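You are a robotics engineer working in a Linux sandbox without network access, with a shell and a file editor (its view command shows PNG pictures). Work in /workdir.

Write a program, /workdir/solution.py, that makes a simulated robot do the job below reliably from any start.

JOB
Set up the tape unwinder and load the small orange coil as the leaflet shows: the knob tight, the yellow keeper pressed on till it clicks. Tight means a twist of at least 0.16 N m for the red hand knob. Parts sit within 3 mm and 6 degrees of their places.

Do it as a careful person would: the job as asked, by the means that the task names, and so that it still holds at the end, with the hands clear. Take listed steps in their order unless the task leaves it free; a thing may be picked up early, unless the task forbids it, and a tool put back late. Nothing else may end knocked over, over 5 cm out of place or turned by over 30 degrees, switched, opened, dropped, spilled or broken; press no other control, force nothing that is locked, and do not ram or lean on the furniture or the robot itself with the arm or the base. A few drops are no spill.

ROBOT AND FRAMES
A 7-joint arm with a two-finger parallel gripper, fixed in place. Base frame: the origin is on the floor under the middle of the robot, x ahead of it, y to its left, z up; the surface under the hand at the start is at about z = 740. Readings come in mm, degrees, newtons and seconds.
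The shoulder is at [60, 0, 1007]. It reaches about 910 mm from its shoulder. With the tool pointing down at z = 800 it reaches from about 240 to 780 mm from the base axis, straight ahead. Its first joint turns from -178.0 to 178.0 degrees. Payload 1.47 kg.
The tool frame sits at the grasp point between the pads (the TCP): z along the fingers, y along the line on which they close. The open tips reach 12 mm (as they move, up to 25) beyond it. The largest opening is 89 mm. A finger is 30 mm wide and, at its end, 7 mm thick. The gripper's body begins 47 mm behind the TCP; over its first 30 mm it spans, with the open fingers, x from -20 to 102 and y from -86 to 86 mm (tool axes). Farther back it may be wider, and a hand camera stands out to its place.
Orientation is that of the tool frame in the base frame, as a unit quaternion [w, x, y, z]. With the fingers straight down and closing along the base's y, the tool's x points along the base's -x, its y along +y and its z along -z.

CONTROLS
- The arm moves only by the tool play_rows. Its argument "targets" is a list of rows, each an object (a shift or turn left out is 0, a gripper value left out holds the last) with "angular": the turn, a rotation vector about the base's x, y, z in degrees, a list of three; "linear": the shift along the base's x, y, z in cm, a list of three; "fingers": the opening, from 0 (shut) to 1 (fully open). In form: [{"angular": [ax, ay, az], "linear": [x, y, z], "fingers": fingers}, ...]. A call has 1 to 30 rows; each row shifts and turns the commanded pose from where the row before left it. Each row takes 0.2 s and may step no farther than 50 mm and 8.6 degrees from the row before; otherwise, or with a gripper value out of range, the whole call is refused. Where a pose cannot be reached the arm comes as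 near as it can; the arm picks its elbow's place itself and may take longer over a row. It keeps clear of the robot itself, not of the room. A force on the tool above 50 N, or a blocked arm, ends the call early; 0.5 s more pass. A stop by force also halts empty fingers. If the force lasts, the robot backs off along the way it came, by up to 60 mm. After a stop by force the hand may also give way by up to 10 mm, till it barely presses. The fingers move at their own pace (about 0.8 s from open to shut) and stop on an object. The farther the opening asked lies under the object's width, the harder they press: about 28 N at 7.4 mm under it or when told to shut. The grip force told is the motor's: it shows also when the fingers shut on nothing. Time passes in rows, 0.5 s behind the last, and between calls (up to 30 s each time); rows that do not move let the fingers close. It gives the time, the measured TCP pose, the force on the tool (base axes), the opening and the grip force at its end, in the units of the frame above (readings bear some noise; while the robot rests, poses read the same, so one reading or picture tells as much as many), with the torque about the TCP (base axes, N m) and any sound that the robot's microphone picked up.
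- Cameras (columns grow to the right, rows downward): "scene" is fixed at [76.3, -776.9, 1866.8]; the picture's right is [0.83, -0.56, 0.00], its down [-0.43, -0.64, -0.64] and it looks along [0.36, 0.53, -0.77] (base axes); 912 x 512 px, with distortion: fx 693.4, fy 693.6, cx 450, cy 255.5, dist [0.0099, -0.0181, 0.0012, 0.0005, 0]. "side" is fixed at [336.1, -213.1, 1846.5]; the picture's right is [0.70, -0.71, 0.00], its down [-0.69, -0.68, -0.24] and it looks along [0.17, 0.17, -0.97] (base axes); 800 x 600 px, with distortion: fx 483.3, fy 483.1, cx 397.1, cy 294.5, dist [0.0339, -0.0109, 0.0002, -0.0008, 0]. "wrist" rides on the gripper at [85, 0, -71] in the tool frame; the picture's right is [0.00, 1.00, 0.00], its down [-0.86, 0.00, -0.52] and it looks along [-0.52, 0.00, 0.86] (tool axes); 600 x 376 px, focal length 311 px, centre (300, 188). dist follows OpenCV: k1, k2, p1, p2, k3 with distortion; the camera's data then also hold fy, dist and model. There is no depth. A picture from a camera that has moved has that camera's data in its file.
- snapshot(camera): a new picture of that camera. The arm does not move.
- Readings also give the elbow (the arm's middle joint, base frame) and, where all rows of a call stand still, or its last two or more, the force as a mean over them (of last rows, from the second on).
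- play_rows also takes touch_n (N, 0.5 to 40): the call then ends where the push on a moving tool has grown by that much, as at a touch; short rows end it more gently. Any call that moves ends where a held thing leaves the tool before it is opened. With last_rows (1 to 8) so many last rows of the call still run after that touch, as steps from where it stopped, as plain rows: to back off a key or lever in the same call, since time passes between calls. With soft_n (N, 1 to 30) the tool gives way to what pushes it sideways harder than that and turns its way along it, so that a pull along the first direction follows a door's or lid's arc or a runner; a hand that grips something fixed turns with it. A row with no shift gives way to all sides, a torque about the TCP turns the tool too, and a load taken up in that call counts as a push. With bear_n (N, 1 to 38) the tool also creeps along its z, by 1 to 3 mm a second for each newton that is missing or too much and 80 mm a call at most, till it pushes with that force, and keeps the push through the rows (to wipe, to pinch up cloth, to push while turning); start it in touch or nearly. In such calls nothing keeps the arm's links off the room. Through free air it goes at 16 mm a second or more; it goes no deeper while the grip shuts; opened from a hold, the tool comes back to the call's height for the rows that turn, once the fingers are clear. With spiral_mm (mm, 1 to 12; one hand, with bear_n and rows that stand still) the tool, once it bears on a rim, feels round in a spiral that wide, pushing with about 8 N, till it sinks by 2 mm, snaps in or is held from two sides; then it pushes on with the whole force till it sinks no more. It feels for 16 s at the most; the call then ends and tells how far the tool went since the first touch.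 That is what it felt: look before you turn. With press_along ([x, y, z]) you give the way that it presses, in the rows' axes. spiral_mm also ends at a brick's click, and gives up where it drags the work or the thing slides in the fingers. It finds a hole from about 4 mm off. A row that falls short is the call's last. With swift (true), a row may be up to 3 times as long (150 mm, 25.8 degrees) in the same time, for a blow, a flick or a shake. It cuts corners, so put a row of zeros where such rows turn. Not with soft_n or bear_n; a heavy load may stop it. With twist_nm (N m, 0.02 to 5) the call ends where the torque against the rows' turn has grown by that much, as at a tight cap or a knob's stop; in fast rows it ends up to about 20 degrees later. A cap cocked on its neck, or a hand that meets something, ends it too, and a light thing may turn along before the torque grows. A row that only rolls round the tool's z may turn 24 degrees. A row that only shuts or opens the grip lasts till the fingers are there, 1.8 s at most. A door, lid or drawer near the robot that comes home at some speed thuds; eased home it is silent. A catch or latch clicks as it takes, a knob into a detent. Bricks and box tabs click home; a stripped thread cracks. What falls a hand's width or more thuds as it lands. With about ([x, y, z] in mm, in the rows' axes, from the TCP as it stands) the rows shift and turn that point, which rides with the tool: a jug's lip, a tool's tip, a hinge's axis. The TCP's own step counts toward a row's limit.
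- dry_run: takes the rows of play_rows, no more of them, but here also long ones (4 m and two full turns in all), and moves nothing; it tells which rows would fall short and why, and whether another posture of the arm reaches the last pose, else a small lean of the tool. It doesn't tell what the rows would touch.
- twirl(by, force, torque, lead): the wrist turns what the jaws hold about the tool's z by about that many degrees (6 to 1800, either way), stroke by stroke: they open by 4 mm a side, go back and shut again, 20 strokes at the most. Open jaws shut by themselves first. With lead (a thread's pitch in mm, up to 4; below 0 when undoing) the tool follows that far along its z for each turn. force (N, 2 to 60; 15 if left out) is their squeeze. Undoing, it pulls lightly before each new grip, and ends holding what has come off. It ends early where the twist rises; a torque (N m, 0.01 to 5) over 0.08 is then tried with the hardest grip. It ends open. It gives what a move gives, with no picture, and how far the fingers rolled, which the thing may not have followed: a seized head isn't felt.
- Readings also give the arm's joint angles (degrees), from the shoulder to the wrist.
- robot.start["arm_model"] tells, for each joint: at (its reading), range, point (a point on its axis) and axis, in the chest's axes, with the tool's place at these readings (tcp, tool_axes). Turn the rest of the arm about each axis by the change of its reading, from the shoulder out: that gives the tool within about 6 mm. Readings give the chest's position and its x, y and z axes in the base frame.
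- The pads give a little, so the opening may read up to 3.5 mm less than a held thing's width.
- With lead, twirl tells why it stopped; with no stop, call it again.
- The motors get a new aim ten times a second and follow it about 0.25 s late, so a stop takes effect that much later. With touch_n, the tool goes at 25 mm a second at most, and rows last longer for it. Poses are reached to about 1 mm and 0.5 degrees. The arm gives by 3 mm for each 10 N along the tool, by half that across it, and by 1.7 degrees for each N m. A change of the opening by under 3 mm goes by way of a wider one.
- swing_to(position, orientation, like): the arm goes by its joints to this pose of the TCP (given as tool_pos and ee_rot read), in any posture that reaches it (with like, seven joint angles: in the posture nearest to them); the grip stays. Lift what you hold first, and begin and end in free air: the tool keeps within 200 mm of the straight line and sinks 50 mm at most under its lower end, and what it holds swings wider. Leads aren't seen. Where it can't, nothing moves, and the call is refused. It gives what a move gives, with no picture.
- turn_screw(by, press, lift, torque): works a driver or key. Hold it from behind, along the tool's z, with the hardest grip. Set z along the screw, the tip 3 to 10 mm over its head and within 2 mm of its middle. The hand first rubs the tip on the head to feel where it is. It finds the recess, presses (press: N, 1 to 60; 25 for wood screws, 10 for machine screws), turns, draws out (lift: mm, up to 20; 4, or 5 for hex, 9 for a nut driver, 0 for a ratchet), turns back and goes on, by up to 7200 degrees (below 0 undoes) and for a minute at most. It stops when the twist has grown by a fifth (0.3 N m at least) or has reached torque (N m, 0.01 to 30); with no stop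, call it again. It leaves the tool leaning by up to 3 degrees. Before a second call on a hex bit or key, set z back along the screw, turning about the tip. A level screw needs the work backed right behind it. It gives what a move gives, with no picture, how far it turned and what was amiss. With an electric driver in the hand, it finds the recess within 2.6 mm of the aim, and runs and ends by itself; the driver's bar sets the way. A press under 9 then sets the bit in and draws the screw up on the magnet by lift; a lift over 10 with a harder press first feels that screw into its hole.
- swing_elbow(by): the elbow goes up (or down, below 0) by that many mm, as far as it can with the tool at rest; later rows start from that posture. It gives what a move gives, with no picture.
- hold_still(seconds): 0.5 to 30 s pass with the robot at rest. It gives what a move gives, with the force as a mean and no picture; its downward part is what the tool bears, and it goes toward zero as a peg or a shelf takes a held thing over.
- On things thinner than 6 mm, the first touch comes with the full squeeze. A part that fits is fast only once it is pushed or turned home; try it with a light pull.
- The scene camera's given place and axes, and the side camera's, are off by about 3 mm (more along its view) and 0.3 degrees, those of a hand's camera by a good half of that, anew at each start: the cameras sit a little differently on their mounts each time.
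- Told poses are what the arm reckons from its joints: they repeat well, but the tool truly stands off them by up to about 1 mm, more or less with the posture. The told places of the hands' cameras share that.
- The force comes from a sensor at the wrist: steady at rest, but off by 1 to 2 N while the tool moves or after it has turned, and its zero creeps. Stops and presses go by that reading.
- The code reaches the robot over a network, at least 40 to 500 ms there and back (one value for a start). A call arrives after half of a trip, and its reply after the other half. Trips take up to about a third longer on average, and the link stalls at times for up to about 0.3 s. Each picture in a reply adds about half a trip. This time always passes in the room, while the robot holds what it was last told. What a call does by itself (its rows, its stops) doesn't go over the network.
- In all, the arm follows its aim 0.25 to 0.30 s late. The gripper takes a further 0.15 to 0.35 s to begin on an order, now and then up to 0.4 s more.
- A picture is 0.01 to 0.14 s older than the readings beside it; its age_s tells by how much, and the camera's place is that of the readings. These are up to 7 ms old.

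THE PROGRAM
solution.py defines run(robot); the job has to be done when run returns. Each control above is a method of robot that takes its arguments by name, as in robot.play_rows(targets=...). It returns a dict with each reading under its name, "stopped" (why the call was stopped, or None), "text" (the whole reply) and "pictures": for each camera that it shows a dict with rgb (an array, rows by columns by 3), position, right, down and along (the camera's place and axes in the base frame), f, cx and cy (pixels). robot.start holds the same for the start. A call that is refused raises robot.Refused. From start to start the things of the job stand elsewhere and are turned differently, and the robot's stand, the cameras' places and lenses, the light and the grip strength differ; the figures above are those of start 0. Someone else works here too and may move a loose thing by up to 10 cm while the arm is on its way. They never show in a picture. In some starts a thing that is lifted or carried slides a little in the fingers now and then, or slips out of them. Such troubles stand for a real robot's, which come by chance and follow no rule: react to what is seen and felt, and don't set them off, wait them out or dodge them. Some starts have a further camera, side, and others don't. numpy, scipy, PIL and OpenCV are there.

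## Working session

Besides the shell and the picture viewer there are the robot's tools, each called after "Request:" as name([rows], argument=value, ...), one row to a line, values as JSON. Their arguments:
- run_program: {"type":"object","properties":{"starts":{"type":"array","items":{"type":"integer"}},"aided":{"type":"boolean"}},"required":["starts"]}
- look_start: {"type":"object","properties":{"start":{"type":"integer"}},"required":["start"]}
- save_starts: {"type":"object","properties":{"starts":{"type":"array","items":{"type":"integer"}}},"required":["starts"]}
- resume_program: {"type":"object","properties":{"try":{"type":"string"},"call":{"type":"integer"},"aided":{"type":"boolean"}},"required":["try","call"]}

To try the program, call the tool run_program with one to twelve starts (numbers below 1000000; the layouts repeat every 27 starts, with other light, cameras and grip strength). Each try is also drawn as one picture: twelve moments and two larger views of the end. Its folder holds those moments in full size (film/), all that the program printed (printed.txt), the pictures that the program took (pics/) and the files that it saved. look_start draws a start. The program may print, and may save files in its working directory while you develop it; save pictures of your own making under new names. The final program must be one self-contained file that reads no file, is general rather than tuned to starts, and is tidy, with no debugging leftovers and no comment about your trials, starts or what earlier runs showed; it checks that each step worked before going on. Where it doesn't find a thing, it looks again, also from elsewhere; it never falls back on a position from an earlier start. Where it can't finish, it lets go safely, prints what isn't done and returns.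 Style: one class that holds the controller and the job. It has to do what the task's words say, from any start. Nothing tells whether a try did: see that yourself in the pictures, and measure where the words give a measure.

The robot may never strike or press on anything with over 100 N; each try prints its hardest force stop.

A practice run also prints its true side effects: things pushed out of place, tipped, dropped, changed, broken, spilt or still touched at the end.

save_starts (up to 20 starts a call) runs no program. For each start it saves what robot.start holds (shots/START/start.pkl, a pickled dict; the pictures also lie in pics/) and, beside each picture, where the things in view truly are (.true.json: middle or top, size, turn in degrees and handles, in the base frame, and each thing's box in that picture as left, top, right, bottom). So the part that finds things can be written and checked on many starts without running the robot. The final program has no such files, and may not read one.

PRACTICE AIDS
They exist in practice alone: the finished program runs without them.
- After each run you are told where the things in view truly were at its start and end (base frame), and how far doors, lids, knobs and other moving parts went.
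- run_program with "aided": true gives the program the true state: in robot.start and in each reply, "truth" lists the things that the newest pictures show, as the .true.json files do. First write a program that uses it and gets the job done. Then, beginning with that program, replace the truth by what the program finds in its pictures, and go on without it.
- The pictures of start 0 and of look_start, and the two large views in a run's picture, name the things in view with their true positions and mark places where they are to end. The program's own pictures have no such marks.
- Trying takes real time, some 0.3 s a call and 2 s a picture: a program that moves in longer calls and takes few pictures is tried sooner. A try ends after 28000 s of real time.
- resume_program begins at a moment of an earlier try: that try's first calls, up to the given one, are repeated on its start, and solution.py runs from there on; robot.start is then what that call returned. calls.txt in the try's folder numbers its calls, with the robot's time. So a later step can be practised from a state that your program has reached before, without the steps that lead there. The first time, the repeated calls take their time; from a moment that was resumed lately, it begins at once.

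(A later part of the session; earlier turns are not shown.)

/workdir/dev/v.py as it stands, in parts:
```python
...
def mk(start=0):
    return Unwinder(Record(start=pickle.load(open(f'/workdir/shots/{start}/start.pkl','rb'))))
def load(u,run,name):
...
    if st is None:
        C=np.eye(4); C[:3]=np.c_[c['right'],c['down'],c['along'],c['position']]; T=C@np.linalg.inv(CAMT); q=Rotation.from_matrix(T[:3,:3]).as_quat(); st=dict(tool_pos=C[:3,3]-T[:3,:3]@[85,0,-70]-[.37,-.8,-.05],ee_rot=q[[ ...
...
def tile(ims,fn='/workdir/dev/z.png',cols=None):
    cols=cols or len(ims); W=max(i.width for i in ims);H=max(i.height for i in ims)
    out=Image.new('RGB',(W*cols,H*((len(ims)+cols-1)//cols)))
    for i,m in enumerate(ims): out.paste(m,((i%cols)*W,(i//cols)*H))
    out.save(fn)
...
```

```bash
cd /workdir; cat dev/src/d_move.py dev/src/e_plan.py
```

```text
    # ---------------------------------------------------------------- the arm

    def forward(self, joints):
        """The tool's pose at some joint angles, and a point and the axis of each joint."""
        start = self.robot.start
        model, chest = start["arm_model"], np.array(start["chest axes"])
        pose, places, axes = np.eye(4), [], []
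        for angle, point, axis in zip(joints - model["at"], model["point"], model["axis"]):
            point, axis = start["chest position"] + point @ chest, axis @ chest
            places.append(pose[:3, :3] @ point + pose[:3, 3])
            axes.append(pose[:3, :3] @ axis)
            step = turn(axis / np.linalg.norm(axis), angle)
            step[:3, 3] = point - step[:3, :3] @ point
            pose = pose @ step
        return pose @ self.first_pose, np.array(places), np.array(axes)

    @staticmethod
    def difference(start, goal):
        """The shift and the rotation vector from one pose to another."""
        spin = cv2.Rodrigues(goal[:3, :3] @ start[:3, :3].T)[0].ravel()
        return goal[:3, 3] - start[:3, 3], np.degrees(spin)

    def posture(self, goal, seed=None):
        """Joint angles that come nearest to a pose, with the elbow up unless a seed is given."""
        if seed is None:
            bearing = heading(goal[:3, 3] - 200 * goal[:3, 2])
            roll = (bearing - heading(goal[:3, 1]) - 90 + 180) % 360 - 180
            seed = [bearing, 10, 0, 95, 0, 70, roll]
        joints = np.array(seed, float)
        low, high = np.minimum(JOINT_LIMITS[0], joints), np.maximum(JOINT_LIMITS[1], joints)
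        for _ in range(30):
            pose, places, axes = self.forward(joints)
            move, spin = self.difference(pose, goal)
            error = np.r_[move, 4 * spin]
            if np.linalg.norm(error) < 0.5:
                break
            rates = np.c_[np.radians(np.cross(axes, pose[:3, 3] - places)), 4 * axes].T
            rates[:, 2] = 0
            step = rates.T @ np.linalg.solve(rates @ rates.T + 0.02 * np.eye(6), error)
            joints = np.clip(joints + step * min(1, 25 / np.abs(step).max()), low, high)
        return Record(joints=joints, places=places, reached=np.linalg.norm(error) < 1.0)

    def hand_points(self, tool, opening):
        """Points all over the fingers and the hand."""
        return np.vstack([carry(tool, HAND_POINTS)]
                         + [carry(finger, FINGER_POINTS) for finger in self.fingers(tool, opening)])

    def in_the_way(self, points, others, margin):
        """A thing that the points would come too near when lowered into place, or None."""
        for other in others:
            model = SHAPES[other.kind]
            corners = carry(other.pose, model.corners)
            near = points[(points < corners.max(0) + margin).all(1)
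                          & (points[:, :2] > corners[:, :2].min(0) - margin).all(1)]
            if len(near) and self.hidden(model, other.pose, near, near + 500 * Z, -margin).any():
                return other
        return None

    def command(self, control, **arguments):
        """Calls a control of the robot, and notes what was heard and whether a load was lost."""
        self.reading = getattr(self.robot, control)(**arguments)
        self.sounds += [row for row in self.reading["text"].splitlines() if row.startswith("heard")]
        if self.held and self.reading["width"] < self.held.width - 5:
            lost, self.held = self.held.thing, None
            lost.pose, lost.state = self.tool @ shift(z=20), "lost"
            raise RuntimeError(f"the {lost.kind} slipped out of the fingers")
        return self.reading["stopped"]

    def follow(self, poses, pace=45.0, opening=None, **guards):
        """Moves in straight lines through some poses; tells what stopped it, if anything did."""
        rows, last = [], self.tool
        for pose in poses:
            move, spin = self.difference(last, pose)
            count = int(max(np.linalg.norm(move) / pace, np.linalg.norm(spin) / 8.0)) + 1
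            rows += [{"linear": (move / count / 10).tolist(), "angular": (spin / count).tolist()}] * count
            last = pose
        if opening is not None:
            rows[0] = dict(rows[0], fingers=min(opening / 89.0, 1.0))
        for first in range(0, len(rows), 30):
            stopped = self.command("play_rows", targets=rows[first:first + 30], **guards)
            if stopped:
                return stopped
        return None

    def set_fingers(self, opening):
        """Opens the fingers to a width, or shuts them on what is between them."""
        self.command("play_rows", targets=[{"fingers": min(opening / 89.0, 1.0)}])

    def route(self, goal, opening):
        """The lowest clear way to a pose: straight up, across by the joints and straight down."""
        start, joints = self.tool, np.array(self.reading["joint angles"])
        others = [t for t in self.things if t.state not in ("held", "lost")]
        load = self.hand_points(np.eye(4), max(opening, self.reading["width"]))
        if self.held:
            load = np.r_[load, carry(self.held.pose, cloud(SHAPES[self.held.thing.kind], 10))]
        for level in range(70, 400, 25):
            ends = [shift(z=max(0, TABLE + level - carry(pose, load)[:, 2].min())) @ pose
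                    for pose in (start, goal)]
            first, last = self.posture(ends[0], joints).joints, self.posture(ends[1]).joints
            move, spin = self.difference(*ends)
            count = int(max(np.linalg.norm(move) / 28, np.abs(last - first).max() / 5.2)) + 2
            shares = 0.5 - 0.5 * np.cos(np.pi * np.arange(count + 1) / count)
            way = [self.forward(first + share * (last - first))[0] for share in shares]
            sweep = [carry(pose, load) for pose in way]
            if all(points[:, 2].min() > TABLE + 55 and not self.in_the_way(points, others, 18)
                   for points in sweep):
                return way + [goal]
        raise RuntimeError("there is no clear way for the hand")

    def travel(self, goal, opening=None):
        """Takes the hand to a pose in free air, over whatever is on the table."""
        for _ in range(3):
            way = self.route(goal, opening or 0.0)
            if opening is not None and way[0][2, 3] > self.tool[2, 3] + 3:
                self.follow(way[:1])
            stopped = self.follow(way, opening=opening)
            if stopped:
                raise RuntimeError(f"the arm was stopped on its way: {stopped}")
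            if abs(self.reading["joint angles"][2]) > 25:
                self.command("swing_elbow", by=150)
            move, spin = self.difference(self.tool, goal)
            if np.linalg.norm(move) < 6 and np.linalg.norm(spin) < 3:
                return
        raise RuntimeError("the arm does not get to where it has to be")

    def look(self):
        """Takes a picture with the hand camera."""
        return self.digest(self.robot.snapshot(camera="wrist")["pictures"]["wrist"])

    def viewpoint(self, point, distance, tilt, roll=0.0):
        """The tool's pose at which the camera faces a point from a distance."""
        pose = turn(Z, heading(point) + roll) @ turn(Y, -tilt) @ DOWN
        return shift(*point - carry(pose @ self.seat, distance * Z)) @ pose

    # ---------------------------------------------------------------- planning

    def others(self, *apart):
        """The things whose place is known, apart from the given ones."""
        return [thing for thing in self.things if thing.state not in ("held", "lost")
                and not any(thing is one for one in apart)]

    @staticmethod
    def lean(pose):
        """How far a pose's z axis is off the vertical."""
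        return float(np.degrees(np.arccos(min(abs(pose[2, 2]), 1.0))))

    def grips(self, thing):
        """The ways to pinch a thing as it lies, the best first."""
        upright = abs(thing.pose[2, 2]) > 0.7
        foot = carry(thing.pose, SHAPES[thing.kind].corners)[:, 2].min()
        options = []
        for way in (GRIPS if upright else LYING_GRIPS).get(thing.kind, []):
            ends = carry(thing.pose, way.ends)
            contact = np.linspace(*ends, 21)
            spots = contact[:1] if upright else contact[::2]
            tip = self.tip(way.width)
            for side, tilt, spot in itertools.product((90, -90), TILTS, spots):
                tool = turn(Z, heading(thing.pose[:3, :3] @ way.across) + side) @ turn(Y, -tilt) @ DOWN
                end = spot + 10 * tool[:3, 2]
                end[2] = foot + way.floor + 15 * abs(tool[2, 0])
                tool[:3, 3] = end - tip * tool[:3, 2]
                on_pad = carry(np.linalg.inv(tool), contact)
                share = np.mean((np.abs(on_pad[:, 0]) < 14.5) & (on_pad[:, 2] < tip - 0.5))
                cost = way.cost + abs(tilt) + 50 * (1 - share) + self.strain(tool)
                if share >= 0.3 and cost < np.inf:
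                    options.append(Record(tool=tool, width=way.width, cost=cost))
        return sorted(options, key=lambda option: option.cost)

    def strain(self, tool):
        """The cost of a pose to the arm, stretched out or rolled far: infinite if out of reach."""
        wrist = tool[:3, 3] - 247 * tool[:3, 2] - self.shoulder
        along = wrist @ tool[:3, 2]
        reach = np.hypot(along, np.linalg.norm(wrist - along * tool[:3, 2]) - 76)
        roll = abs((heading(wrist) - heading(tool[:3, 1]) + 90) % 360 - 180)
        if reach > 647 or roll > 145 or tool[2, 2] > -0.2:
            return np.inf
        return 0.1 * roll + 0.3 * max(0, roll - 100) + 2 * max(0, reach - 622)

    def tightness(self, tool, opening, others):
        """The cost of the little room that the hand has at a pose: infinite if it won't fit."""
        points = self.hand_points(tool, opening)
        body = points[:len(HAND_POINTS)]
        if body[:, 2].min() < TABLE + 9 or points[:, 2].min() < TABLE + 0.3:
            return np.inf
        cost = 0
        for margin, price in MARGINS:
            if not self.in_the_way(points, others, margin):
                break
            cost = price
        if cost == np.inf or (cost and self.in_the_way(body, others, 3.0)):
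            return np.inf
        arm = self.posture(tool)
        links = np.linspace(arm.places[3], arm.places[5], 8)
        if (not arm.reached or links[:, 2].min() < TABLE + 70 or self.in_the_way(links, others, 62)
                or not self.posture(shift(z=HOVER) @ tool, arm.joints).reached):
            return np.inf
        return cost

    def best_placing(self, hold, width, targets, others, limit=np.inf):
        """The cheapest of some targets for a part that sits in the hand at hold."""
        back, best, patience = np.linalg.inv(hold), None, 0
        ways = [(target.cost + self.strain(target.pose @ back), target) for target in targets
                if self.lean(target.pose @ back) < target.lean]
        for cost, target in sorted(ways, key=lambda way: way[0]):
            if cost + patience >= limit:
                break
            cost += self.tightness(target.pose @ back, width + RELEASE, others)
            patience += 2 * (best is not None)
            if cost < limit:
                best, limit = Record(**{**vars(target), "cost": cost}), cost
        return best

    def choose(self, thing, targets, others=None):
        """The best grip on a thing with which it can be brought to one of some targets."""
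        others = self.others(thing) if others is None else others
        best, limit, patience = None, np.inf, 0
        for option in self.grips(thing):
            if option.cost + patience >= limit:
                break
            hold = np.linalg.inv(option.tool) @ thing.pose
            for play, price in ((14, 0), (7, 20)):
                tight = price + self.tightness(option.tool, option.width + play, others)
                if tight <= 40:
                    break
            cost = option.cost + tight
            if cost < limit:
                placing = self.best_placing(hold, option.width, targets, others, limit - cost)
                patience += 3 * (best is not None)
                if placing or not targets:
                    limit = cost + (placing.cost if placing else 0)
                    best = Record(hold=hold, width=option.width, opening=option.width + play, cost=limit)
        return best

    def free_spots(self, thing, lying=False):
        """Poses for a thing on free table, where the hand can get at it from straight above.

        It stands upright there, or lies in a direction from which the wrist can stand it up.
        """
        size = np.linalg.norm(SHAPES[thing.kind].corners[:, :2], axis=1).max()
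        free = self.table.copy()
        for other in self.others(thing):
            spots = self.cells(carry(other.pose, SHAPES[other.kind].corners))
            cv2.fillConvexPoly(free, cv2.convexHull(spots), 0)
        cv2.circle(free, self.cells(self.base.pose[:3, 3]).tolist(), int(125 / CELL), 0, -1)
        room = cv2.distanceTransform(free, cv2.DIST_L2, 5) * CELL - size
        grid = np.array(list(itertools.product(range(300, 720, 30), range(-600, 601, 30))))
        column, row = self.cells(grid).T
        reach = np.linalg.norm(grid - self.shoulder[:2], axis=1)
        cost = (0.05 * np.linalg.norm(grid - thing.pose[:2, 3], axis=1)
                + 0.5 * np.maximum(0, 80 - room[row, column]) + 0.05 * np.abs(reach - 560))
        cost[(room[row, column] < 35) | (reach < 330) | (reach > 655)] = np.inf
        targets = []
        for _ in range(5):
            spot, price = grid[np.argmin(cost)], cost.min()
            if price == np.inf:
                break
            rest = self.resting(thing.kind, LYING if lying else UPRIGHT)
            targets += [Record(pose=shift(*spot) @ turn(Z, heading(spot) + yaw) @ rest,
                               cost=price, lean=15 if lying else 72, entry=0)
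                        for yaw in (range(-60, 61, 30) if lying else range(0, 360, 20))]
            cost[np.linalg.norm(grid - spot, axis=1) < 100] = np.inf
        return targets
```

```bash
cd /workdir; cat dev/src/f_handle.py dev/src/g_job.py dev/hooks.py dev/v.py
```

```text
    # ---------------------------------------------------------------- keeping track of things

    def overlook(self, points, distance=450, tilt=31):
        """Takes pictures from high above some points of the table."""
        views = []
        for point in points:
            self.travel(self.viewpoint(np.array([*point[:2], TABLE]), distance, tilt), 89)
            views.append(self.look())
        return views

    def recognise(self, views, kinds=KINDS):
        """Finds in some views the things whose place is not known."""
        for kind in kinds:
            missing = [t for t in self.things if t.kind == kind and t.state == "lost"]
            for thing, fit in zip(missing, self.detect(kind, views, self.others()) if missing else []):
                thing.pose, thing.state = fit.pose, "loose"
                self.read_bands(thing, views)

    def read_bands(self, thing, views):
        """Turns the coil's model so that its x axis runs through the two pale bands."""
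        if thing.kind != "coil":
            return
        angles = np.arange(90) * np.pi / 45
        points, wave = carry(thing.pose, ring_of(71, 22, 90)), 0j
        for view in views:
            seen = self.in_sight(view, points, [])
            if seen.sum() > 45:
                column, row = np.rint(self.project(view, points[seen])[0]).astype(int).T
                red = view.colour[row, column, 0]
                wave += (np.maximum(np.median(red) - red - 0.05, 0) * np.exp(2j * angles[seen])).sum()
        thing.pose = thing.pose @ turn(Z, np.degrees(np.angle(wave)) / 2)

    def survey(self):
        """Finds the unwinder, sets the camera right on it, and finds everything else."""
        first = self.viewpoint(SURVEY[0], 450, 31)
        self.command("swing_to", position=first[:3, 3].tolist(), like=self.posture(first).joints.tolist(),
                     orientation=np.roll(Rotation.from_matrix(first[:3, :3]).as_quat(), 1).tolist())
        self.views = self.overlook(SURVEY)
        self.learn_table(self.views)
        self.recognise(self.views, ["base"])
        if self.base.state == "lost":
            self.views += self.overlook(SURVEY[::-1], 400, 20)
            self.recognise(self.views, ["base"])
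        if self.base.state == "lost":
            raise RuntimeError("the unwinder is not to be seen")
        self.base.state = "fixed"
        self.find_leaflet()
        middle = carry(self.base.pose, (0, -65, 25))
        close = []
        for roll, tilt, distance in ((-100, 0, 290), (0, 31, 250), (0, 0, 250), (100, 0, 290)):
            self.travel(self.viewpoint(middle, distance, tilt, roll), 89)
            close.append(self.look())
        for slack in (5, 2):
            self.base.pose = self.fit("base", self.base.pose, close, (slack, slack, 0, 0, 0, 1),
                                      calibrate=True).pose
        self.recognise(self.views)
        shown = (self.from_above(self.views, "table", 0, []) > 0.5).astype(np.uint8)
        labels, _ = ndimage.label(cv2.morphologyEx(shown, cv2.MORPH_OPEN, np.ones((15, 15))))
        cells = np.argwhere(labels == np.argmax(np.bincount(labels[labels > 0])))[:, ::-1]
        cv2.fillConvexPoly(self.table, cv2.convexHull(cells.astype(np.int32)), 1)

    def find_leaflet(self):
        """Finds the leaflet's board behind the unwinder, so that the hand keeps off it."""
        self.things.append(Record(kind="leaflet", state="fixed", pose=self.base.pose @ shift(262, -58)))

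    def search(self, thing):
        """Looks for a lost thing: where it was last, then over the whole table."""
        if thing.pose is not None:
            near = thing.pose[:3, 3] * min(1, 760 / np.linalg.norm(thing.pose[:2, 3]))
            self.recognise(self.overlook([near], 380), [thing.kind])
        for distance, tilt in ((450, 31), (400, 18)):
            if thing.state != "lost":
                return
            views = self.overlook(SURVEY, distance, tilt)
            for other in self.things:
                if other.state == "loose":
                    other.state = "lost"
            self.recognise(views)
        if thing.state == "lost":
            raise RuntimeError(f"the {thing.kind} is not to be found")

    def spot(self, thing, view):
        """Measures a loose thing closely; tells whether it is still there."""
        lying_pin = thing.kind == "pin" and self.lean(thing.pose) > 45
        fit = self.settle(thing.kind, thing.pose, [view], 8, self.others(thing),
                          (0, 180) if lying_pin else (0,))
        if fit.score < SURE or fit.shown < 0.3:
            return False
        thing.pose = fit.pose
        return True

    # ---------------------------------------------------------------- taking and putting

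    def take(self, thing, targets):
        """Picks a thing up so that it can go to one of the targets; tells whether there is a way."""
        for _ in range(4):
            plan = self.choose(thing, targets)
            if plan is None:
                return False
            hover = shift(z=HOVER) @ thing.pose @ np.linalg.inv(plan.hold)
            self.travel(hover, plan.opening)
            if not self.spot(thing, self.look()):
                thing.state = "lost"
                raise RuntimeError(f"the {thing.kind} is not where it was")
            goal = thing.pose @ np.linalg.inv(plan.hold)
            move, spin = self.difference(hover, shift(z=HOVER) @ goal)
            if np.linalg.norm(move) < 3 and np.linalg.norm(spin) < 8:
                break
        else:
            raise RuntimeError(f"the {thing.kind} does not keep its place")
        self.follow([shift(z=42) @ goal], pace=20)
        self.follow([shift(z=6) @ goal], touch_n=5)
        if self.tool[2, 3] < goal[2, 3] + 9:
            self.follow([goal], touch_n=5)
        if self.tool[2, 3] > goal[2, 3] + 3:
            raise RuntimeError(f"the fingers met something over the {thing.kind}")
        self.set_fingers(0)
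        if abs(self.reading["width"] - plan.width + 0.5) > 3.5:
            self.set_fingers(plan.opening)
            raise RuntimeError(f"the fingers did not get hold of the {thing.kind}")
        hold = np.linalg.inv(self.tool) @ thing.pose
        hold[1, 3] = plan.hold[1, 3]
        self.held, thing.state = Record(thing=thing, pose=hold, width=plan.width), "held"
        self.follow([shift(z=30) @ self.tool], pace=10)
        return True

    def check_hold(self, view):
        """Sees whether the held part has moved in the fingers, and allows for it."""
        kind, others = self.held.thing.kind, self.others()
        pose = view.tool @ self.held.pose
        still = self.fit(kind, pose, [view], (0.1, 0.1, 0.1, 0, 0, 0), others, view.tool)
        moved = self.fit(kind, pose, [view], (8, 0.5, 8, 1, 12, 1), others, view.tool)
        if moved.score > still.score + 0.12:
            self.held.pose = np.linalg.inv(view.tool) @ moved.pose

    def put(self, targets):
        """Lowers the held part onto the best of some targets and lets go of it."""
        thing, width = self.held.thing, self.held.width
        target = self.best_placing(self.held.pose, width, targets, self.others())
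        if target is None:
            raise RuntimeError(f"the {thing.kind} cannot be brought to its place")
        self.travel(shift(z=target.entry + 14) @ target.pose @ np.linalg.inv(self.held.pose))
        self.check_hold(self.look())
        goal = target.pose @ np.linalg.inv(self.held.pose)
        self.follow([shift(z=target.entry + 12) @ goal])
        self.follow([shift(z=target.entry + 4) @ goal], pace=5)
        self.follow([shift(z=-1.5 if target.entry else -5) @ goal], touch_n=3)
        for radius in (3, 4, 5) if target.entry else ():
            if self.tool[2, 3] < goal[2, 3] + 1.5:
                break
            self.command("play_rows", targets=[{}] * 3, bear_n=5, spiral_mm=radius, press_along=[0, 0, -1])
        if self.tool[2, 3] > goal[2, 3] + 3.5:
            raise RuntimeError(f"the {thing.kind} does not go into its place")
        if thing.kind == "keeper" and target.entry:
            self.press_home()
        thing.pose = self.tool @ self.held.pose
        self.let_go(width + RELEASE)
        return target

    def let_go(self, opening):
        """Opens the fingers and draws the hand straight up."""
        if self.held:
            self.held.thing.state, self.held = "loose", None
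        self.set_fingers(opening)
        self.follow([shift(z=30) @ self.tool], pace=10)
        self.follow([shift(z=HOVER - 30) @ self.tool], pace=25)

    def move_aside(self, thing):
        """Moves a thing to free table, upright if it can; tells whether there is a way to."""
        for lying in (False, True) if self.lean(thing.pose) > 45 else (False,):
            spots = self.free_spots(thing, lying)
            if spots and self.take(thing, spots):
                self.set_down(spots)
                return True
        return False

    def set_down(self, spots):
        """Stands the held thing on one of some free spots."""
        thing = self.held.thing
        pose = self.put(spots).pose
        thing.pose = shift(*(thing.pose - pose)[:2, 3]) @ pose
        if not self.spot(thing, self.look()):
            thing.state = "lost"

    # ---------------------------------------------------------------- the job

    def part(self, kind):
        """The one thing of a kind."""
        return next(thing for thing in self.things if thing.kind == kind)

    def seats(self, kind):
        """The free places of a kind of part on the unwinder, with each turn it may have there."""
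        step = STEPS[kind]
        origin = self.part(step.on).pose
        taken = [t.pose[:2, 3] for t in self.things if t.kind == kind and t.state == "placed"]
        targets = []
        for place in step.places:
            pose = origin @ shift(*place)
            if all(np.linalg.norm(pose[:2, 3] - other) > 10 for other in taken):
                for yaw in range(0, 360, KINDS[kind].period or 15):
                    turned = pose @ turn(Z, yaw + (BANDS if kind == "coil" else 0))
                    targets.append(Record(pose=shift(z=step.short) @ turned, seat=turned, lean=22,
                                          entry=step.entry - step.short,
                                          cost=70 * (kind == "coil" and yaw % 180 > 0)))
        return targets

    def seated(self, thing, seat, view):
        """Tells whether a picture shows a part on its seat."""
        turning = 8 * (thing.kind in ("plate", "retainer", "keeper", "knob"))
        fit = self.fit(thing.kind, seat, [view], (1, 1, 5, 0, 0, turning), self.others(thing))
        if fit.score < SURE or np.linalg.norm(fit.pose[:3, 3] - seat[:3, 3]) > 3:
            return False
        thing.pose = shift(*seat[:3, 3]) @ turn(Z, heading(fit.pose[:3, 0]))
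        return True

    def clear_for_plate(self):
        """Moves aside the parts that the plate would hit or shut in."""
        plate = self.part("plate")
        above = Record(kind="plate", pose=self.seats("plate")[0].seat)
        for thing in self.things:
            if thing.state == "loose" and thing.kind in GRIPS and thing is not plate:
                corners = carry(thing.pose, SHAPES[thing.kind].corners)
                gap = np.linalg.norm(corners[:, :2] - above.pose[:2, 3], axis=1).min() - 100
                if gap < 100:
                    others = self.others(thing, plate)
                    now, later = (self.choose(thing, [], o) for o in (others, others + [above]))
                    if gap < 6 or (now and (not later or later.cost > now.cost + 35)):
                        self.fetch(thing, [])

    def fetch(self, thing, targets):
        """Picks a thing up for a seat, or else moves it, or what hems it in, to free table."""
        if targets and self.take(thing, targets):
            return True
        if self.move_aside(thing):
            return False
        near = sorted((t for t in self.others(thing) if t.state == "loose" and t.kind in GRIPS),
                      key=lambda t: np.linalg.norm(t.pose[:2, 3] - thing.pose[:2, 3]))
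        for other in near[:4]:
            if self.choose(thing, self.free_spots(thing), self.others(thing, other)):
                if self.move_aside(other):
                    return False
        raise RuntimeError(f"there is no way to get hold of the {thing.kind}")

    def install(self, kind):
        """Puts one part of a kind in its place, trying again when something goes wrong."""
        trouble = None
        for _ in range(10):
            try:
                spare = [t for t in self.things if t.kind == kind and t.state != "placed"]
                thing = min(spare, key=lambda t: np.inf if t.state == "lost" else
                            getattr(self.choose(t, []), "cost", 1e6))
                if thing.state == "lost":
                    self.search(thing)
                if kind == "plate":
                    self.clear_for_plate()
                if not self.fetch(thing, self.seats(kind)):
                    continue
                target = self.put(self.seats(kind))
                view = self.look()
                if not self.seated(thing, target.seat, view):
                    thing.state = "lost"
                    raise RuntimeError(f"the {kind} is not seen in its place")
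                thing.state = "placed"
                if kind == "pin":
                    self.seated(self.part("plate"), self.part("plate").pose, view)
                return
            except RuntimeError as error:
                trouble = error
                self.recover(error)
        raise RuntimeError(str(trouble or f"the {kind} could not be brought within reach"))

    def recover(self, error):
        """Gets the hand up and empty after a step has failed."""
        print("Trouble:", error)
        try:
            self.follow([shift(z=HOVER) @ self.tool], pace=15)
            if self.held:
                self.set_down(self.free_spots(self.held.thing))
        except RuntimeError as further:
            print("Trouble:", further)

    def tighten(self):
        """Screws the knob down till it is tight."""
        knob = self.part("knob")
        grasp = shift(*knob.pose[:2, 3], knob.pose[2, 3] + 28) @ turn(Z, heading(self.tool[:3, 0])) @ DOWN
        self.travel(shift(z=40) @ grasp, 52)
        self.follow([shift(z=12) @ grasp], pace=10)
        self.follow([grasp], touch_n=5)
        for _ in range(8):
            stopped = self.command("twirl", by=900, force=15, torque=TIGHT, lead=1.25)
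            if stopped:
                break
        self.let_go(55)
        seat = self.base.pose @ shift(z=82.5) @ turn(Z, heading(knob.pose[:3, 0]))
        view = self.look()
        down = any(self.seated(knob, seat @ turn(Z, yaw), view) for yaw in (0, 15, 30, 45))
        if not (down and stopped and "torque" in stopped):
            raise RuntimeError("the knob did not come tight")

    def press_home(self):
        """Presses the held keeper down till it clicks."""
        for force in (10, 20, 30):
            self.command("play_rows", targets=[{}] * 5, bear_n=force, press_along=[0, 0, -1])
            if any("snap" in sound or "click" in sound for sound in self.sounds):
                return
        raise RuntimeError("the keeper does not click")

    def run(self):
        """Does the whole job, and says what is left undone if it cannot."""
        to_do = [kind for kind, step in STEPS.items() for _ in step.places]
        try:
            self.survey()
            while to_do:
                self.sounds.clear()
                self.install(to_do[0])
                if to_do[0] == "knob":
                    self.tighten()
                to_do.pop(0)
            print("The unwinder is set up and loaded.")
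        except (RuntimeError, self.robot.Refused) as error:
            print(f"Not done: {', '.join(to_do)} ({error}).")
        self.follow([shift(z=60) @ self.tool], pace=20)


def run(robot):
    """Sets up the tape unwinder."""
    Unwinder(robot).run()


# ---- development hooks
import pickle, time, traceback
np.set_printoptions(precision=1, suppress=True, linewidth=200)
NAMES={'thrust bearing':'bearing','coil plate':'plate','centring pin':'pin','small orange tape coil':'coil','three-armed coil retainer':'retainer','red hand knob':'knob','white guide roller':'roller','yellow roller keeper':'keeper'}
def desc(p): return f"({p[0,3]:.1f},{p[1,3]:.1f},{p[2,3]:.1f}) y{heading(p[:3,0]):.0f} t{Unwinder.lean(p):.1f}"
class Dev(Unwinder):
    n=0; calls=0; logf=None; last_truth=[]
    def log(s,*a):
        if s.logf is None: s.logf=open('log.txt','w')
        print(f"[{s.calls} {s.reading['clock']:.0f}s]",*a,file=s.logf,flush=True)
    def state(s):
        return dict(things=[dict(vars(t)) for t in s.things],mount=s.mount,tint=s.table_tint,held=None if not s.held else (s.held.thing.kind,s.held.pose,s.held.width),start={k:v for k,v in s.robot.start.items()} if s.n==0 else None)
    def look(s):
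        r=dict(s.robot.snapshot(camera='wrist')); s.calls+=1
        r['state']={k:v for k,v in s.reading.items() if k!='pictures'}; r['extra']=s.state()
        pickle.dump(r,open(f'v{s.n:02d}.pkl','wb')); s.last_truth=r.get('truth',[]); s.n+=1
        s.log('look',s.n-1,desc(s.tool))
        return s.digest(r['pictures']['wrist'])
    def truth_near(s,kind,pose):
        c=carry(pose,SHAPES[kind].middle); o=[t for t in s.last_truth if NAMES.get(t['name'])==kind]
        if not o: return ''
        t=min(o,key=lambda t:np.linalg.norm(t['centre']-c)); return f"est-true {c-t['centre']} tilt {t['tilt']}"
    def command(s,control,**k):
        s.calls+=1
        try: return super().command(control,**k)
        finally:
            r=s.reading; ex=[x for x in r['text'].split('\n') if x.split(':')[0] not in ('clock','tool_pos','ee_rot','wrist_force','torque','width','grip_force','joint angles','elbow','chest position','chest axes',"joints allow a turn about the tool's z of",'mean force')]
            s.log('   ',control if control!='play_rows' else len(k['targets']),{a:b for a,b in k.items() if a in('touch_n','bear_n','spiral_mm','by')} or '',desc(s.tool),'w',r['width'],'F',np.array(r['wrist_force']),'J',np.array(r['joint angles']).round(0).astype(int),' '.join(ex)[:260])
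    def fit(s,kind,pose,views,spread,*a,**k):
        r=super().fit(kind,pose,views,spread,*a,**k)
        if len(views)==1 and not getattr(s,'quiet',0) or k.get('calibrate'): s.log('  fit',kind,spread,desc(r.pose),'d',r.pose[:3,3]-pose[:3,3],f'score {r.score:.2f} shown {r.shown:.2f}',s.truth_near(kind,r.pose),np.round(s.mount,2).tolist() if k.get('calibrate') else '')
        return r
    def detect(s,kind,views,others):
        s.quiet=1; r=super().detect(kind,views,others); s.quiet=0
        s.log('detect',kind,'; '.join(f'{desc(f.pose)} {f.score:.2f}/{f.rank:.2f}' for f in r)); return r
    def take(s,thing,targets):
        s.log('TAKE',thing.kind,desc(thing.pose),'seat' if targets[0].entry else 'aside'); r=super().take(thing,targets); s.log('took',r); return r
    def put(s,targets):
        s.log('PUT',s.held.thing.kind); r=super().put(targets); s.log('put at',desc(r.pose),round(r.cost)); return r
    def recover(s,e):
        s.log('TROUBLE',e); super().recover(e)
def run(robot):
    d=Dev(robot)
    try: d.run()
    except Exception: print(traceback.format_exc()[-900:])
    d.log('END'); print('clock',d.reading['clock'],'pictures',d.n)
"""offline helpers"""
import sys,pickle,glob,json,time,numpy as np,cv2,types
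from PIL import Image,ImageDraw
np.set_printoptions(precision=2,suppress=True,linewidth=170)
S=types.ModuleType('S')
src=''.join(open(f).read() for f in sorted(glob.glob('/workdir/dev/src/*.py')))
open('/workdir/dev/_all.py','w').write(src)
exec(compile(src,'/workdir/dev/_all.py','exec'),S.__dict__)
globals().update({k:v for k,v in S.__dict__.items() if not k.startswith('__')})
def toolpose(st):
    q=st['ee_rot']; T=np.eye(4); T[:3,:3]=Rotation.from_quat([q[1],q[2],q[3],q[0]]).as_matrix(); T[:3,3]=st['tool_pos']; return T
_s=pickle.load(open('/workdir/shots/0/start.pkl','rb')); _c=_s['pictures']['wrist']; _C=np.eye(4); _C[:3]=np.c_[_c['right'],_c['down'],_c['along'],_c['position']]; CAMT=np.linalg.inv(toolpose(_s))@_C
def mk(start=0):
    return Unwinder(Record(start=pickle.load(open(f'/workdir/shots/{start}/start.pkl','rb'))))
def load(u,run,name):
    r=pickle.load(open(f'/workdir/runs/{run}/{name}.pkl','rb')); st=r.get('state'); c=r['pictures']['wrist']
    if st is None:
        C=np.eye(4); C[:3]=np.c_[c['right'],c['down'],c['along'],c['position']]; T=C@np.linalg.inv(CAMT); q=Rotation.from_matrix(T[:3,:3]).as_quat(); st=dict(tool_pos=C[:3,3]-T[:3,:3]@[85,0,-70]-[.37,-.8,-.05],ee_rot=q[[3,0,1,2]],width=88.8)
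    u.reading=st; v=u.digest(r['pictures']['wrist']); v.rgb=r['pictures']['wrist']['rgb']; v.truth=r.get('truth',[]); v.name=name; v.extra=r.get('extra'); return v
NAMES={'thrust bearing':'bearing','coil plate':'plate','centring pin':'pin','small orange tape coil':'coil','three-armed coil retainer':'retainer','red hand knob':'knob','white guide roller':'roller','yellow roller keeper':'keeper'}
def truepose(t):
    k=NAMES.get(t['name']); c=np.array(t['centre'],float); yaw=t['yaw']+(90 if k in('plate','retainer','keeper') else 0)
    if k is None: return None,None
    if t['tilt']>45: return k,shift(*c)@turn(Z,yaw)@turn(Y,90)@shift(*-SHAPES[k].middle)
    m=SHAPES[k].middle
    return k,shift(*c)@turn(Z,yaw)@shift(*-m)
def draw(u,v,items,k=3,crop=True,others=(),pad=14):
    pts=[u.project(v,u.outline(kind,pose,v,others)[0])[0] for kind,pose in items]
    a=np.vstack(pts)
    if crop and len(a): x0,y0=np.maximum(a.min(0)-pad,0).astype(int); x1,y1=np.minimum(a.max(0)+pad,v.size).astype(int)
    else: x0=y0=0;x1,y1=v.size
    if k>20: k=k/max(x1-x0,y1-y0)
    im=Image.fromarray(v.rgb[y0:y1,x0:x1]).resize((int((x1-x0)*k),int((y1-y0)*k)),Image.BICUBIC); d=ImageDraw.Draw(im)
    for p in a:
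        x,y=(p-(x0,y0)+.5)*k; d.rectangle([x-.6,y-.6,x+.6,y+.6],fill=(0,255,0))
    return im
def tile(ims,fn='/workdir/dev/z.png',cols=None):
    cols=cols or len(ims); W=max(i.width for i in ims);H=max(i.height for i in ims)
    out=Image.new('RGB',(W*cols,H*((len(ims)+cols-1)//cols)))
    for i,m in enumerate(ims): out.paste(m,((i%cols)*W,(i//cols)*H))
    out.save(fn)
def desc(p): return f"({p[0,3]:.1f},{p[1,3]:.1f},{p[2,3]:.1f}) yaw {heading(p[:3,0]):.1f} tilt {np.degrees(np.arccos(np.clip(p[2,2],-1,1))):.1f}"
```

```bash
cd /workdir; grep -n "^\[\(18[5-9]\|19[0-9]\|20[0-9]\|21[0-9]\|22[0-9]\) " runs/013_start9/log.txt | cut -c1-330; ls runs/013_start9 | head -80
```

```text
274:[185 499s]     7  (642.2,-62.8,850.4) y0 t0.5 w 38.4 F [0.8 0.3 0.2] J [-7 29  1 97 -1 54 -6] 
275:[186 499s] look 39 (642.2,-62.8,850.4) y0 t0.5
276:[186 499s]   fit roller (8, 8, 0, 0, 0, 0) (643.0,-62.7,740.0) y0 t0.0 d [1.5 0.1 0. ] score 0.83 shown 1.00 est-true [0.  0.3 0. ] tilt 0 
277:[187 500s]     2  (642.8,-62.8,816.8) y0 t0.2 w 38.4 F [0.3 0.1 0. ] J [-7 32  1 98 -1 50 -6] 
278:[188 502s]     1 {'touch_n': 5} (643.2,-62.6,781.0) y0 t0.2 w 38.4 F [0.4 0.1 0.1] J [-7 36  1 99 -1 45 -6] 
279:[189 503s]     1 {'touch_n': 5} (642.3,-62.2,774.3) y0 t0.4 w 38.4 F [ 0.  -0.1  0.4] J [ -7  36   1 100  -1  44  -6] 
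280:[190 505s]     1  (642.8,-62.3,774.8) y-0 t0.4 w 23.2 F [-0.4  0.   0.2] J [ -7  36   1 100  -1  44  -5] 
281:[191 506s]     4  (643.0,-62.4,805.3) y-0 t0.4 w 23.2 F [-0.1 -0.6 -0.1] J [-7 33  1 99 -1 47 -5] 
282:[191 506s] took True
283:[191 506s] PUT roller
284:[192 509s]     9  (547.1,-9.3,860.7) y-0 t0.4 w 23.2 F [-0.3  0.1 -0.1] J [ -3  11   2 122  -1  46   0] 
285:[193 509s] look 40 (547.1,-9.3,860.7) y-0 t0.4
286:[193 509s]   fit roller (0.1, 0.1, 0.1, 0, 0, 0) (547.3,-9.4,825.9) y0 t0.4 d [ 0.  0. -0.] score 0.75 shown 0.64 est-true [ 0.3  0.6 -0.1] tilt 0 
287:[193 509s]   fit roller (8, 0.5, 8, 1, 12, 1) (547.1,-9.3,825.6) y0 t0.4 d [-0.2  0.1 -0.3] score 0.77 shown 0.64 est-true [ 0.1  0.7 -0.4] tilt 0 
288:[194 510s]     1  (547.2,-9.7,858.3) y0 t0.4 w 23.2 F [-0.3 -0.2 -0.4] J [ -3  11   2 122  -1  46  -1] 
289:[195 512s]     2  (547.7,-9.7,851.1) y-0 t0.3 w 23.2 F [-0.4 -0.4  0. ] J [ -3  12   2 123  -1  45   0] 
290:[196 513s]     2 {'touch_n': 3} (548.2,-9.8,846.3) y-0 t0.3 w 22.3 F [ 0.  -0.1 -0.1] J [ -3  13   2 123  -1  44   0] stopped in row 1: the force on the tool changed by as much as was asked; the commanded pose now lies on the row's line, as far along as the tool got
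291:[197 520s]     3 {'bear_n': 5, 'spiral_mm': 3} (546.7,-9.8,832.1) y0 t2.5 w 22.1 F [ 0.1 -0.1 -0.2] J [ -3  13   2 126  -1  39   0] the tool went since the first touch: [-1.3, 0.1, -5.2] stopped in row 3: it sank and bears again, or is held from two sides; the commanded pose is now the measured one
292:[198 528s]     3 {'bear_n': 5, 'spiral_mm': 4} (546.2,-9.7,824.5) y0 t3.1 w 22.1 F [ 0.6 -0.4 -0.5] J [ -3  13   2 127  -1  37   0] the tool went since the first touch: [-0.5, 0.1, -7.2] stopped in row 3: it sank and bears again, or is held from two sides; the commanded pose is now the measured one
293:[199 535s]     3 {'bear_n': 5, 'spiral_mm': 5} (546.0,-9.8,818.4) y0 t3.7 w 22.1 F [ 0.5 -0.1 -1.5] J [ -3  14   2 128  -1  35   0] the tool went since the first touch: [-0.4, 0.0, -5.8] stopped in row 3: it sank and bears again, or is held from two sides; the commanded pose is now the measured one
294:[199 535s] TROUBLE the roller does not go into its place
295:[200 537s]     6  (546.1,-9.4,894.3) y0 t3.6 w 22.1 F [ 0.4  0.1 -0.5] J [ -3   6   2 124  -1  47   0] 
296:[200 537s] PUT roller
297:[201 539s]     10  (600.4,-150.2,788.7) y-14 t0.4 w 22.1 F [-0.1  0.1 -0.1] J [-12  30  -4 107   3  42  -3] 
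298:[202 539s] look 41 (600.4,-150.2,788.7) y-14 t0.4
299:[202 539s]   fit roller (0.1, 0.1, 0.1, 0, 0, 0) (600.6,-150.4,753.9) y-14 t0.2 d [-0. -0. -0.] score 0.31 shown 0.59 est-true [ 0.6 -0.4 -0.1] tilt 5 
300:[202 539s]   fit roller (8, 0.5, 8, 1, 12, 1) (599.0,-150.0,753.8) y-14 t5.3 d [-1.5  0.4 -0.1] score 0.76 shown 0.59 est-true [ 0.4 -0.3 -0.2] tilt 5 
301:[203 541s]     1  (596.8,-149.3,787.3) y-14 t5.6 w 22.1 F [-0.2 -0.2 -0.4] J [-12  28  -4 113   3  34  -4] 
302:[204 542s]     2  (599.1,-149.5,777.8) y-14 t5.9 w 22.1 F [-0.1  0.5 -0.4] J [-12  29  -3 113   4  32  -4] 
303:[205 543s]     1 {'touch_n': 3} (599.0,-149.1,774.3) y-14 t5.8 w 22.1 F [-0.2 -0.2  1. ] J [-12  29  -4 113   3  32  -3] stopped in row 1: the force on the tool changed by as much as was asked; the commanded pose now lies on the row's line, as far along as the tool got
304:[206 544s]     1  (598.8,-149.1,774.3) y-14 t5.8 w 32.4 F [-0.3 -0.2  0.5] J [-12  29  -4 113   3  32  -3] 
305:[207 546s]     4  (597.8,-149.2,804.5) y-14 t5.8 w 32.4 F [-0.4 -0.6  0. ] J [-12  26  -4 113   3  36  -3] 
306:[208 547s]     2  (597.8,-149.9,849.4) y-14 t5.6 w 32.4 F [-0.4 -0.4 -0.5] J [-11  21  -4 112   2  42  -3] 
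307:[208 547s] put at (600.0,-150.0,740.0) y-14 t0.0 5
308:[209 547s] look 42 (597.8,-149.9,849.4) y-14 t5.6
309:[209 547s]   fit roller (8, 8, 0, 0, 0, 0) (600.9,-149.6,740.0) y-14 t0.0 d [-0.   0.2  0. ] score 0.81 shown 1.00 est-true [-0.1  0.4  0. ] tilt 0 
310:[209 547s] TAKE roller (600.9,-149.6,740.0) y-14 t0.0 seat
311:[210 550s]     5  (601.6,-149.1,849.8) y-14 t0.3 w 38.4 F [-0.6 -0.4  0.2] J [-12  25  -4 104   3  51  -3] 
312:[211 550s] look 43 (601.6,-149.1,849.8) y-14 t0.3
313:[211 550s]   fit roller (8, 8, 0, 0, 0, 0) (601.1,-149.7,740.0) y-14 t0.0 d [ 0.3 -0.1  0. ] score 0.80 shown 1.00 est-true [0.1 0.3 0. ] tilt 0 
314:[212 551s]     2  (601.6,-149.9,818.1) y-14 t0.3 w 38.4 F [0.1 0.4 0.7] J [-12  28  -4 105   2  47  -3] 
315:[213 554s]     1 {'touch_n': 5} (600.5,-148.9,780.0) y-14 t0.3 w 38.4 F [ 0.2 -0.1 -0.2] J [-12  32  -4 106   3  42  -4] 
316:[214 554s]     1 {'touch_n': 5} (601.3,-150.3,774.9) y-14 t0.3 w 38.4 F [-0.1  0.4  0.2] J [-12  32  -4 106   3  42  -4] 
317:[215 556s]     1  (601.0,-150.5,775.4) y-14 t0.3 w 22.1 F [-0.2  0.1  0.3] J [-12  32  -4 106   3  42  -4] 
318:[216 558s]     4  (601.2,-150.3,805.0) y-14 t0.3 w 22.1 F [ 0.   0.4 -0.2] J [-12  29  -4 106   3  45  -4] 
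319:[216 558s] took True
320:[216 558s] PUT roller
321:[217 560s]     10  (547.0,-9.5,861.2) y-0 t0.5 w 22.1 F [-0.4  0.2  0.3] J [ -3  11   2 122   0  47  -1] 
322:[218 560s] look 44 (547.0,-9.5,861.2) y-0 t0.5
323:[218 560s]   fit roller (0.1, 0.1, 0.1, 0, 0, 0) (547.0,-9.3,825.8) y-0 t0.4 d [ 0. -0. -0.] score 0.79 shown 0.57 est-true [-0.   0.7 -0.2] tilt 0 
324:[218 560s]   fit roller (8, 0.5, 8, 1, 12, 1) (546.7,-9.2,825.4) y-0 t0.5 d [-0.3  0.  -0.4] score 0.79 shown 0.58 est-true [-0.4  0.7 -0.6] tilt 0 
325:[219 562s]     1  (548.4,-10.3,859.0) y0 t0.5 w 22.1 F [-0.5  0.4  0.1] J [ -3  12   2 122   0  47  -2] 
326:[220 563s]     2  (547.3,-9.9,852.0) y0 t0.5 w 22.1 F [ 0.1  0.2 -0.3] J [ -3  12   2 122   0  46  -2] 
327:[221 566s]     2 {'touch_n': 3} (547.4,-9.8,807.4) y0 t0.4 w 22.1 F [-0.5  0.   0.5] J [ -3  17   2 124  -1  38  -1] stopped in row 2: the force on the tool changed by as much as was asked; the commanded pose now lies on the row's line, as far along as the tool got
328:[222 567s]     1  (547.5,-9.7,807.4) y0 t0.4 w 32.4 F [-0.3  0.3  0.2] J [ -2  17   2 124  -1  39   0] 
329:[223 568s]     4  (547.9,-8.9,837.8) y0 t0.4 w 32.4 F [-0.3  0.2  0.2] J [ -2  14   2 123  -1  43   0] 
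330:[224 570s]     2  (548.0,-9.7,882.2) y0 t0.2 w 32.4 F [-0.4  0.1 -0.1] J [ -3   9   2 120   0  50  -1] 
331:[224 570s] put at (547.6,-9.6,772.0) y0 t0.0 15
332:[225 570s] look 45 (548.0,-9.7,882.2) y0 t0.2
333:[225 570s]   fit roller (1, 1, 5, 0, 0, 0) (547.5,-9.6,772.2) y0 t0.0 d [-0.1  0.   0.2] score 0.82 shown 0.81 est-true [0.5 0.4 0.2] tilt 0 
334:[225 570s] TAKE keeper (376.3,-231.1,740.0) y64 t0.0 seat
335:[226 576s]     26  (376.3,-230.8,843.2) y-116 t0.3 w 35.6 F [-0.7 -0.1  0.3] J [-18  -3 -18 143  -1  40  81] 
336:[227 576s] look 46 (376.3,-230.8,843.2) y-116 t0.3
337:[227 576s]   fit keeper (8, 8, 0, 0, 0, np.float64(19.758955816200643)) (376.9,-231.0,740.0) y63 t0.0 d [ 0.6  0.1 -0. ] score 0.87 shown 1.00 est-true [-0.1 -0.  -0. ] tilt 0 
338:[228 577s]     2  (377.3,-231.2,809.8) y-117 t0.3 w 35.6 F [-0.2 -0.6 -0.2] J [-18   2 -18 144   0  34  80] 
339:[229 580s]     1 {'touch_n': 5} (375.9,-230.7,774.3) y-117 t0.2 w 35.6 F [-0.5 -0.1  0.2] J [-19   8 -17 145   5  27  76] 
calls.txt
film
film.png
log.txt
pics
printed.txt
solution.py
v00.pkl
v01.pkl
v02.pkl
v03.pkl
v04.pkl
v05.pkl
v06.pkl
v07.pkl
v08.pkl
v09.pkl
v10.pkl
v11.pkl
v12.pkl
v13.pkl
v14.pkl
v15.pkl
v16.pkl
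v17.pkl
v18.pkl
v19.pkl
v20.pkl
v21.pkl
v22.pkl
v23.pkl
v24.pkl
v25.pkl
v26.pkl
v27.pkl
v28.pkl
v29.pkl
v30.pkl
v31.pkl
v32.pkl
v33.pkl
v34.pkl
v35.pkl
v36.pkl
v37.pkl
v38.pkl
v39.pkl
v40.pkl
v41.pkl
v42.pkl
v43.pkl
v44.pkl
v45.pkl
v46.pkl
v47.pkl
v48.pkl
```

```bash
cd /workdir/dev; cat > t_leaf.py <<'E'
from v import *
u=mk(9)
vs=[load(u,'013_start9',f'v{i:02d}') for i in range(7)]
for v in vs:
    for t in v.truth:
        if 'leaf' in t['name'] or 'instr' in t['name']: print(v.name,t)
tile([Image.fromarray(v.rgb) for v in vs[0:1]+vs[3:6]],cols=2)
E
python3 t_leaf.py | cut -c1-400; python3 - <<'E'
import json,glob
for s in range(27):
    o={}
    for f in glob.glob(f'/workdir/shots/{s}/pics/*.true.json'):
        d=json.load(open(f)); d=d if isinstance(d,list) else d.get('things',d)
        for t in d: o[t['name']]=t
    l=[t for n,t in o.items() if 'leaf' in n]; sp=[t for n,t in o.items() if 'spindle' in n]
    print(s,[(t.get('centre'),t.get('size'),t.get('yaw')) for t in l],[(t.get('centre') or t.get('top'),t.get('yaw')) for t in sp])
E
```

```text
v03 {'name': 'leaflet', 'centre': [905.0, 69.0, 873.0], 'size': [420.0, 193.0, 265.0], 'yaw': -89.0, 'tilt': 0, 'foot_top_z': [740.0, 1005.0]}
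v04 {'name': 'leaflet', 'centre': [905.0, 69.0, 873.0], 'size': [420.0, 193.0, 265.0], 'yaw': -89.0, 'tilt': 0, 'foot_top_z': [740.0, 1005.0]}
0 [] []
1 [] []
2 [] []
3 [([868.0, -93.0, 873.0], [420.0, 193.0, 265.0], -83.0)] []
4 [] []
5 [] []
6 [] []
7 [] []
8 [] []
9 [] []
10 [] []
11 [] []
12 [] []
13 [] []
14 [] []
15 [] []
16 [] []
17 [] []
18 [] []
19 [] []
20 [] []
21 [] []
22 [] []
23 [([837.0, -106.0, 873.0], [420.0, 193.0, 265.0], -89.0)] []
24 [] []
25 [] []
26 [] []
```

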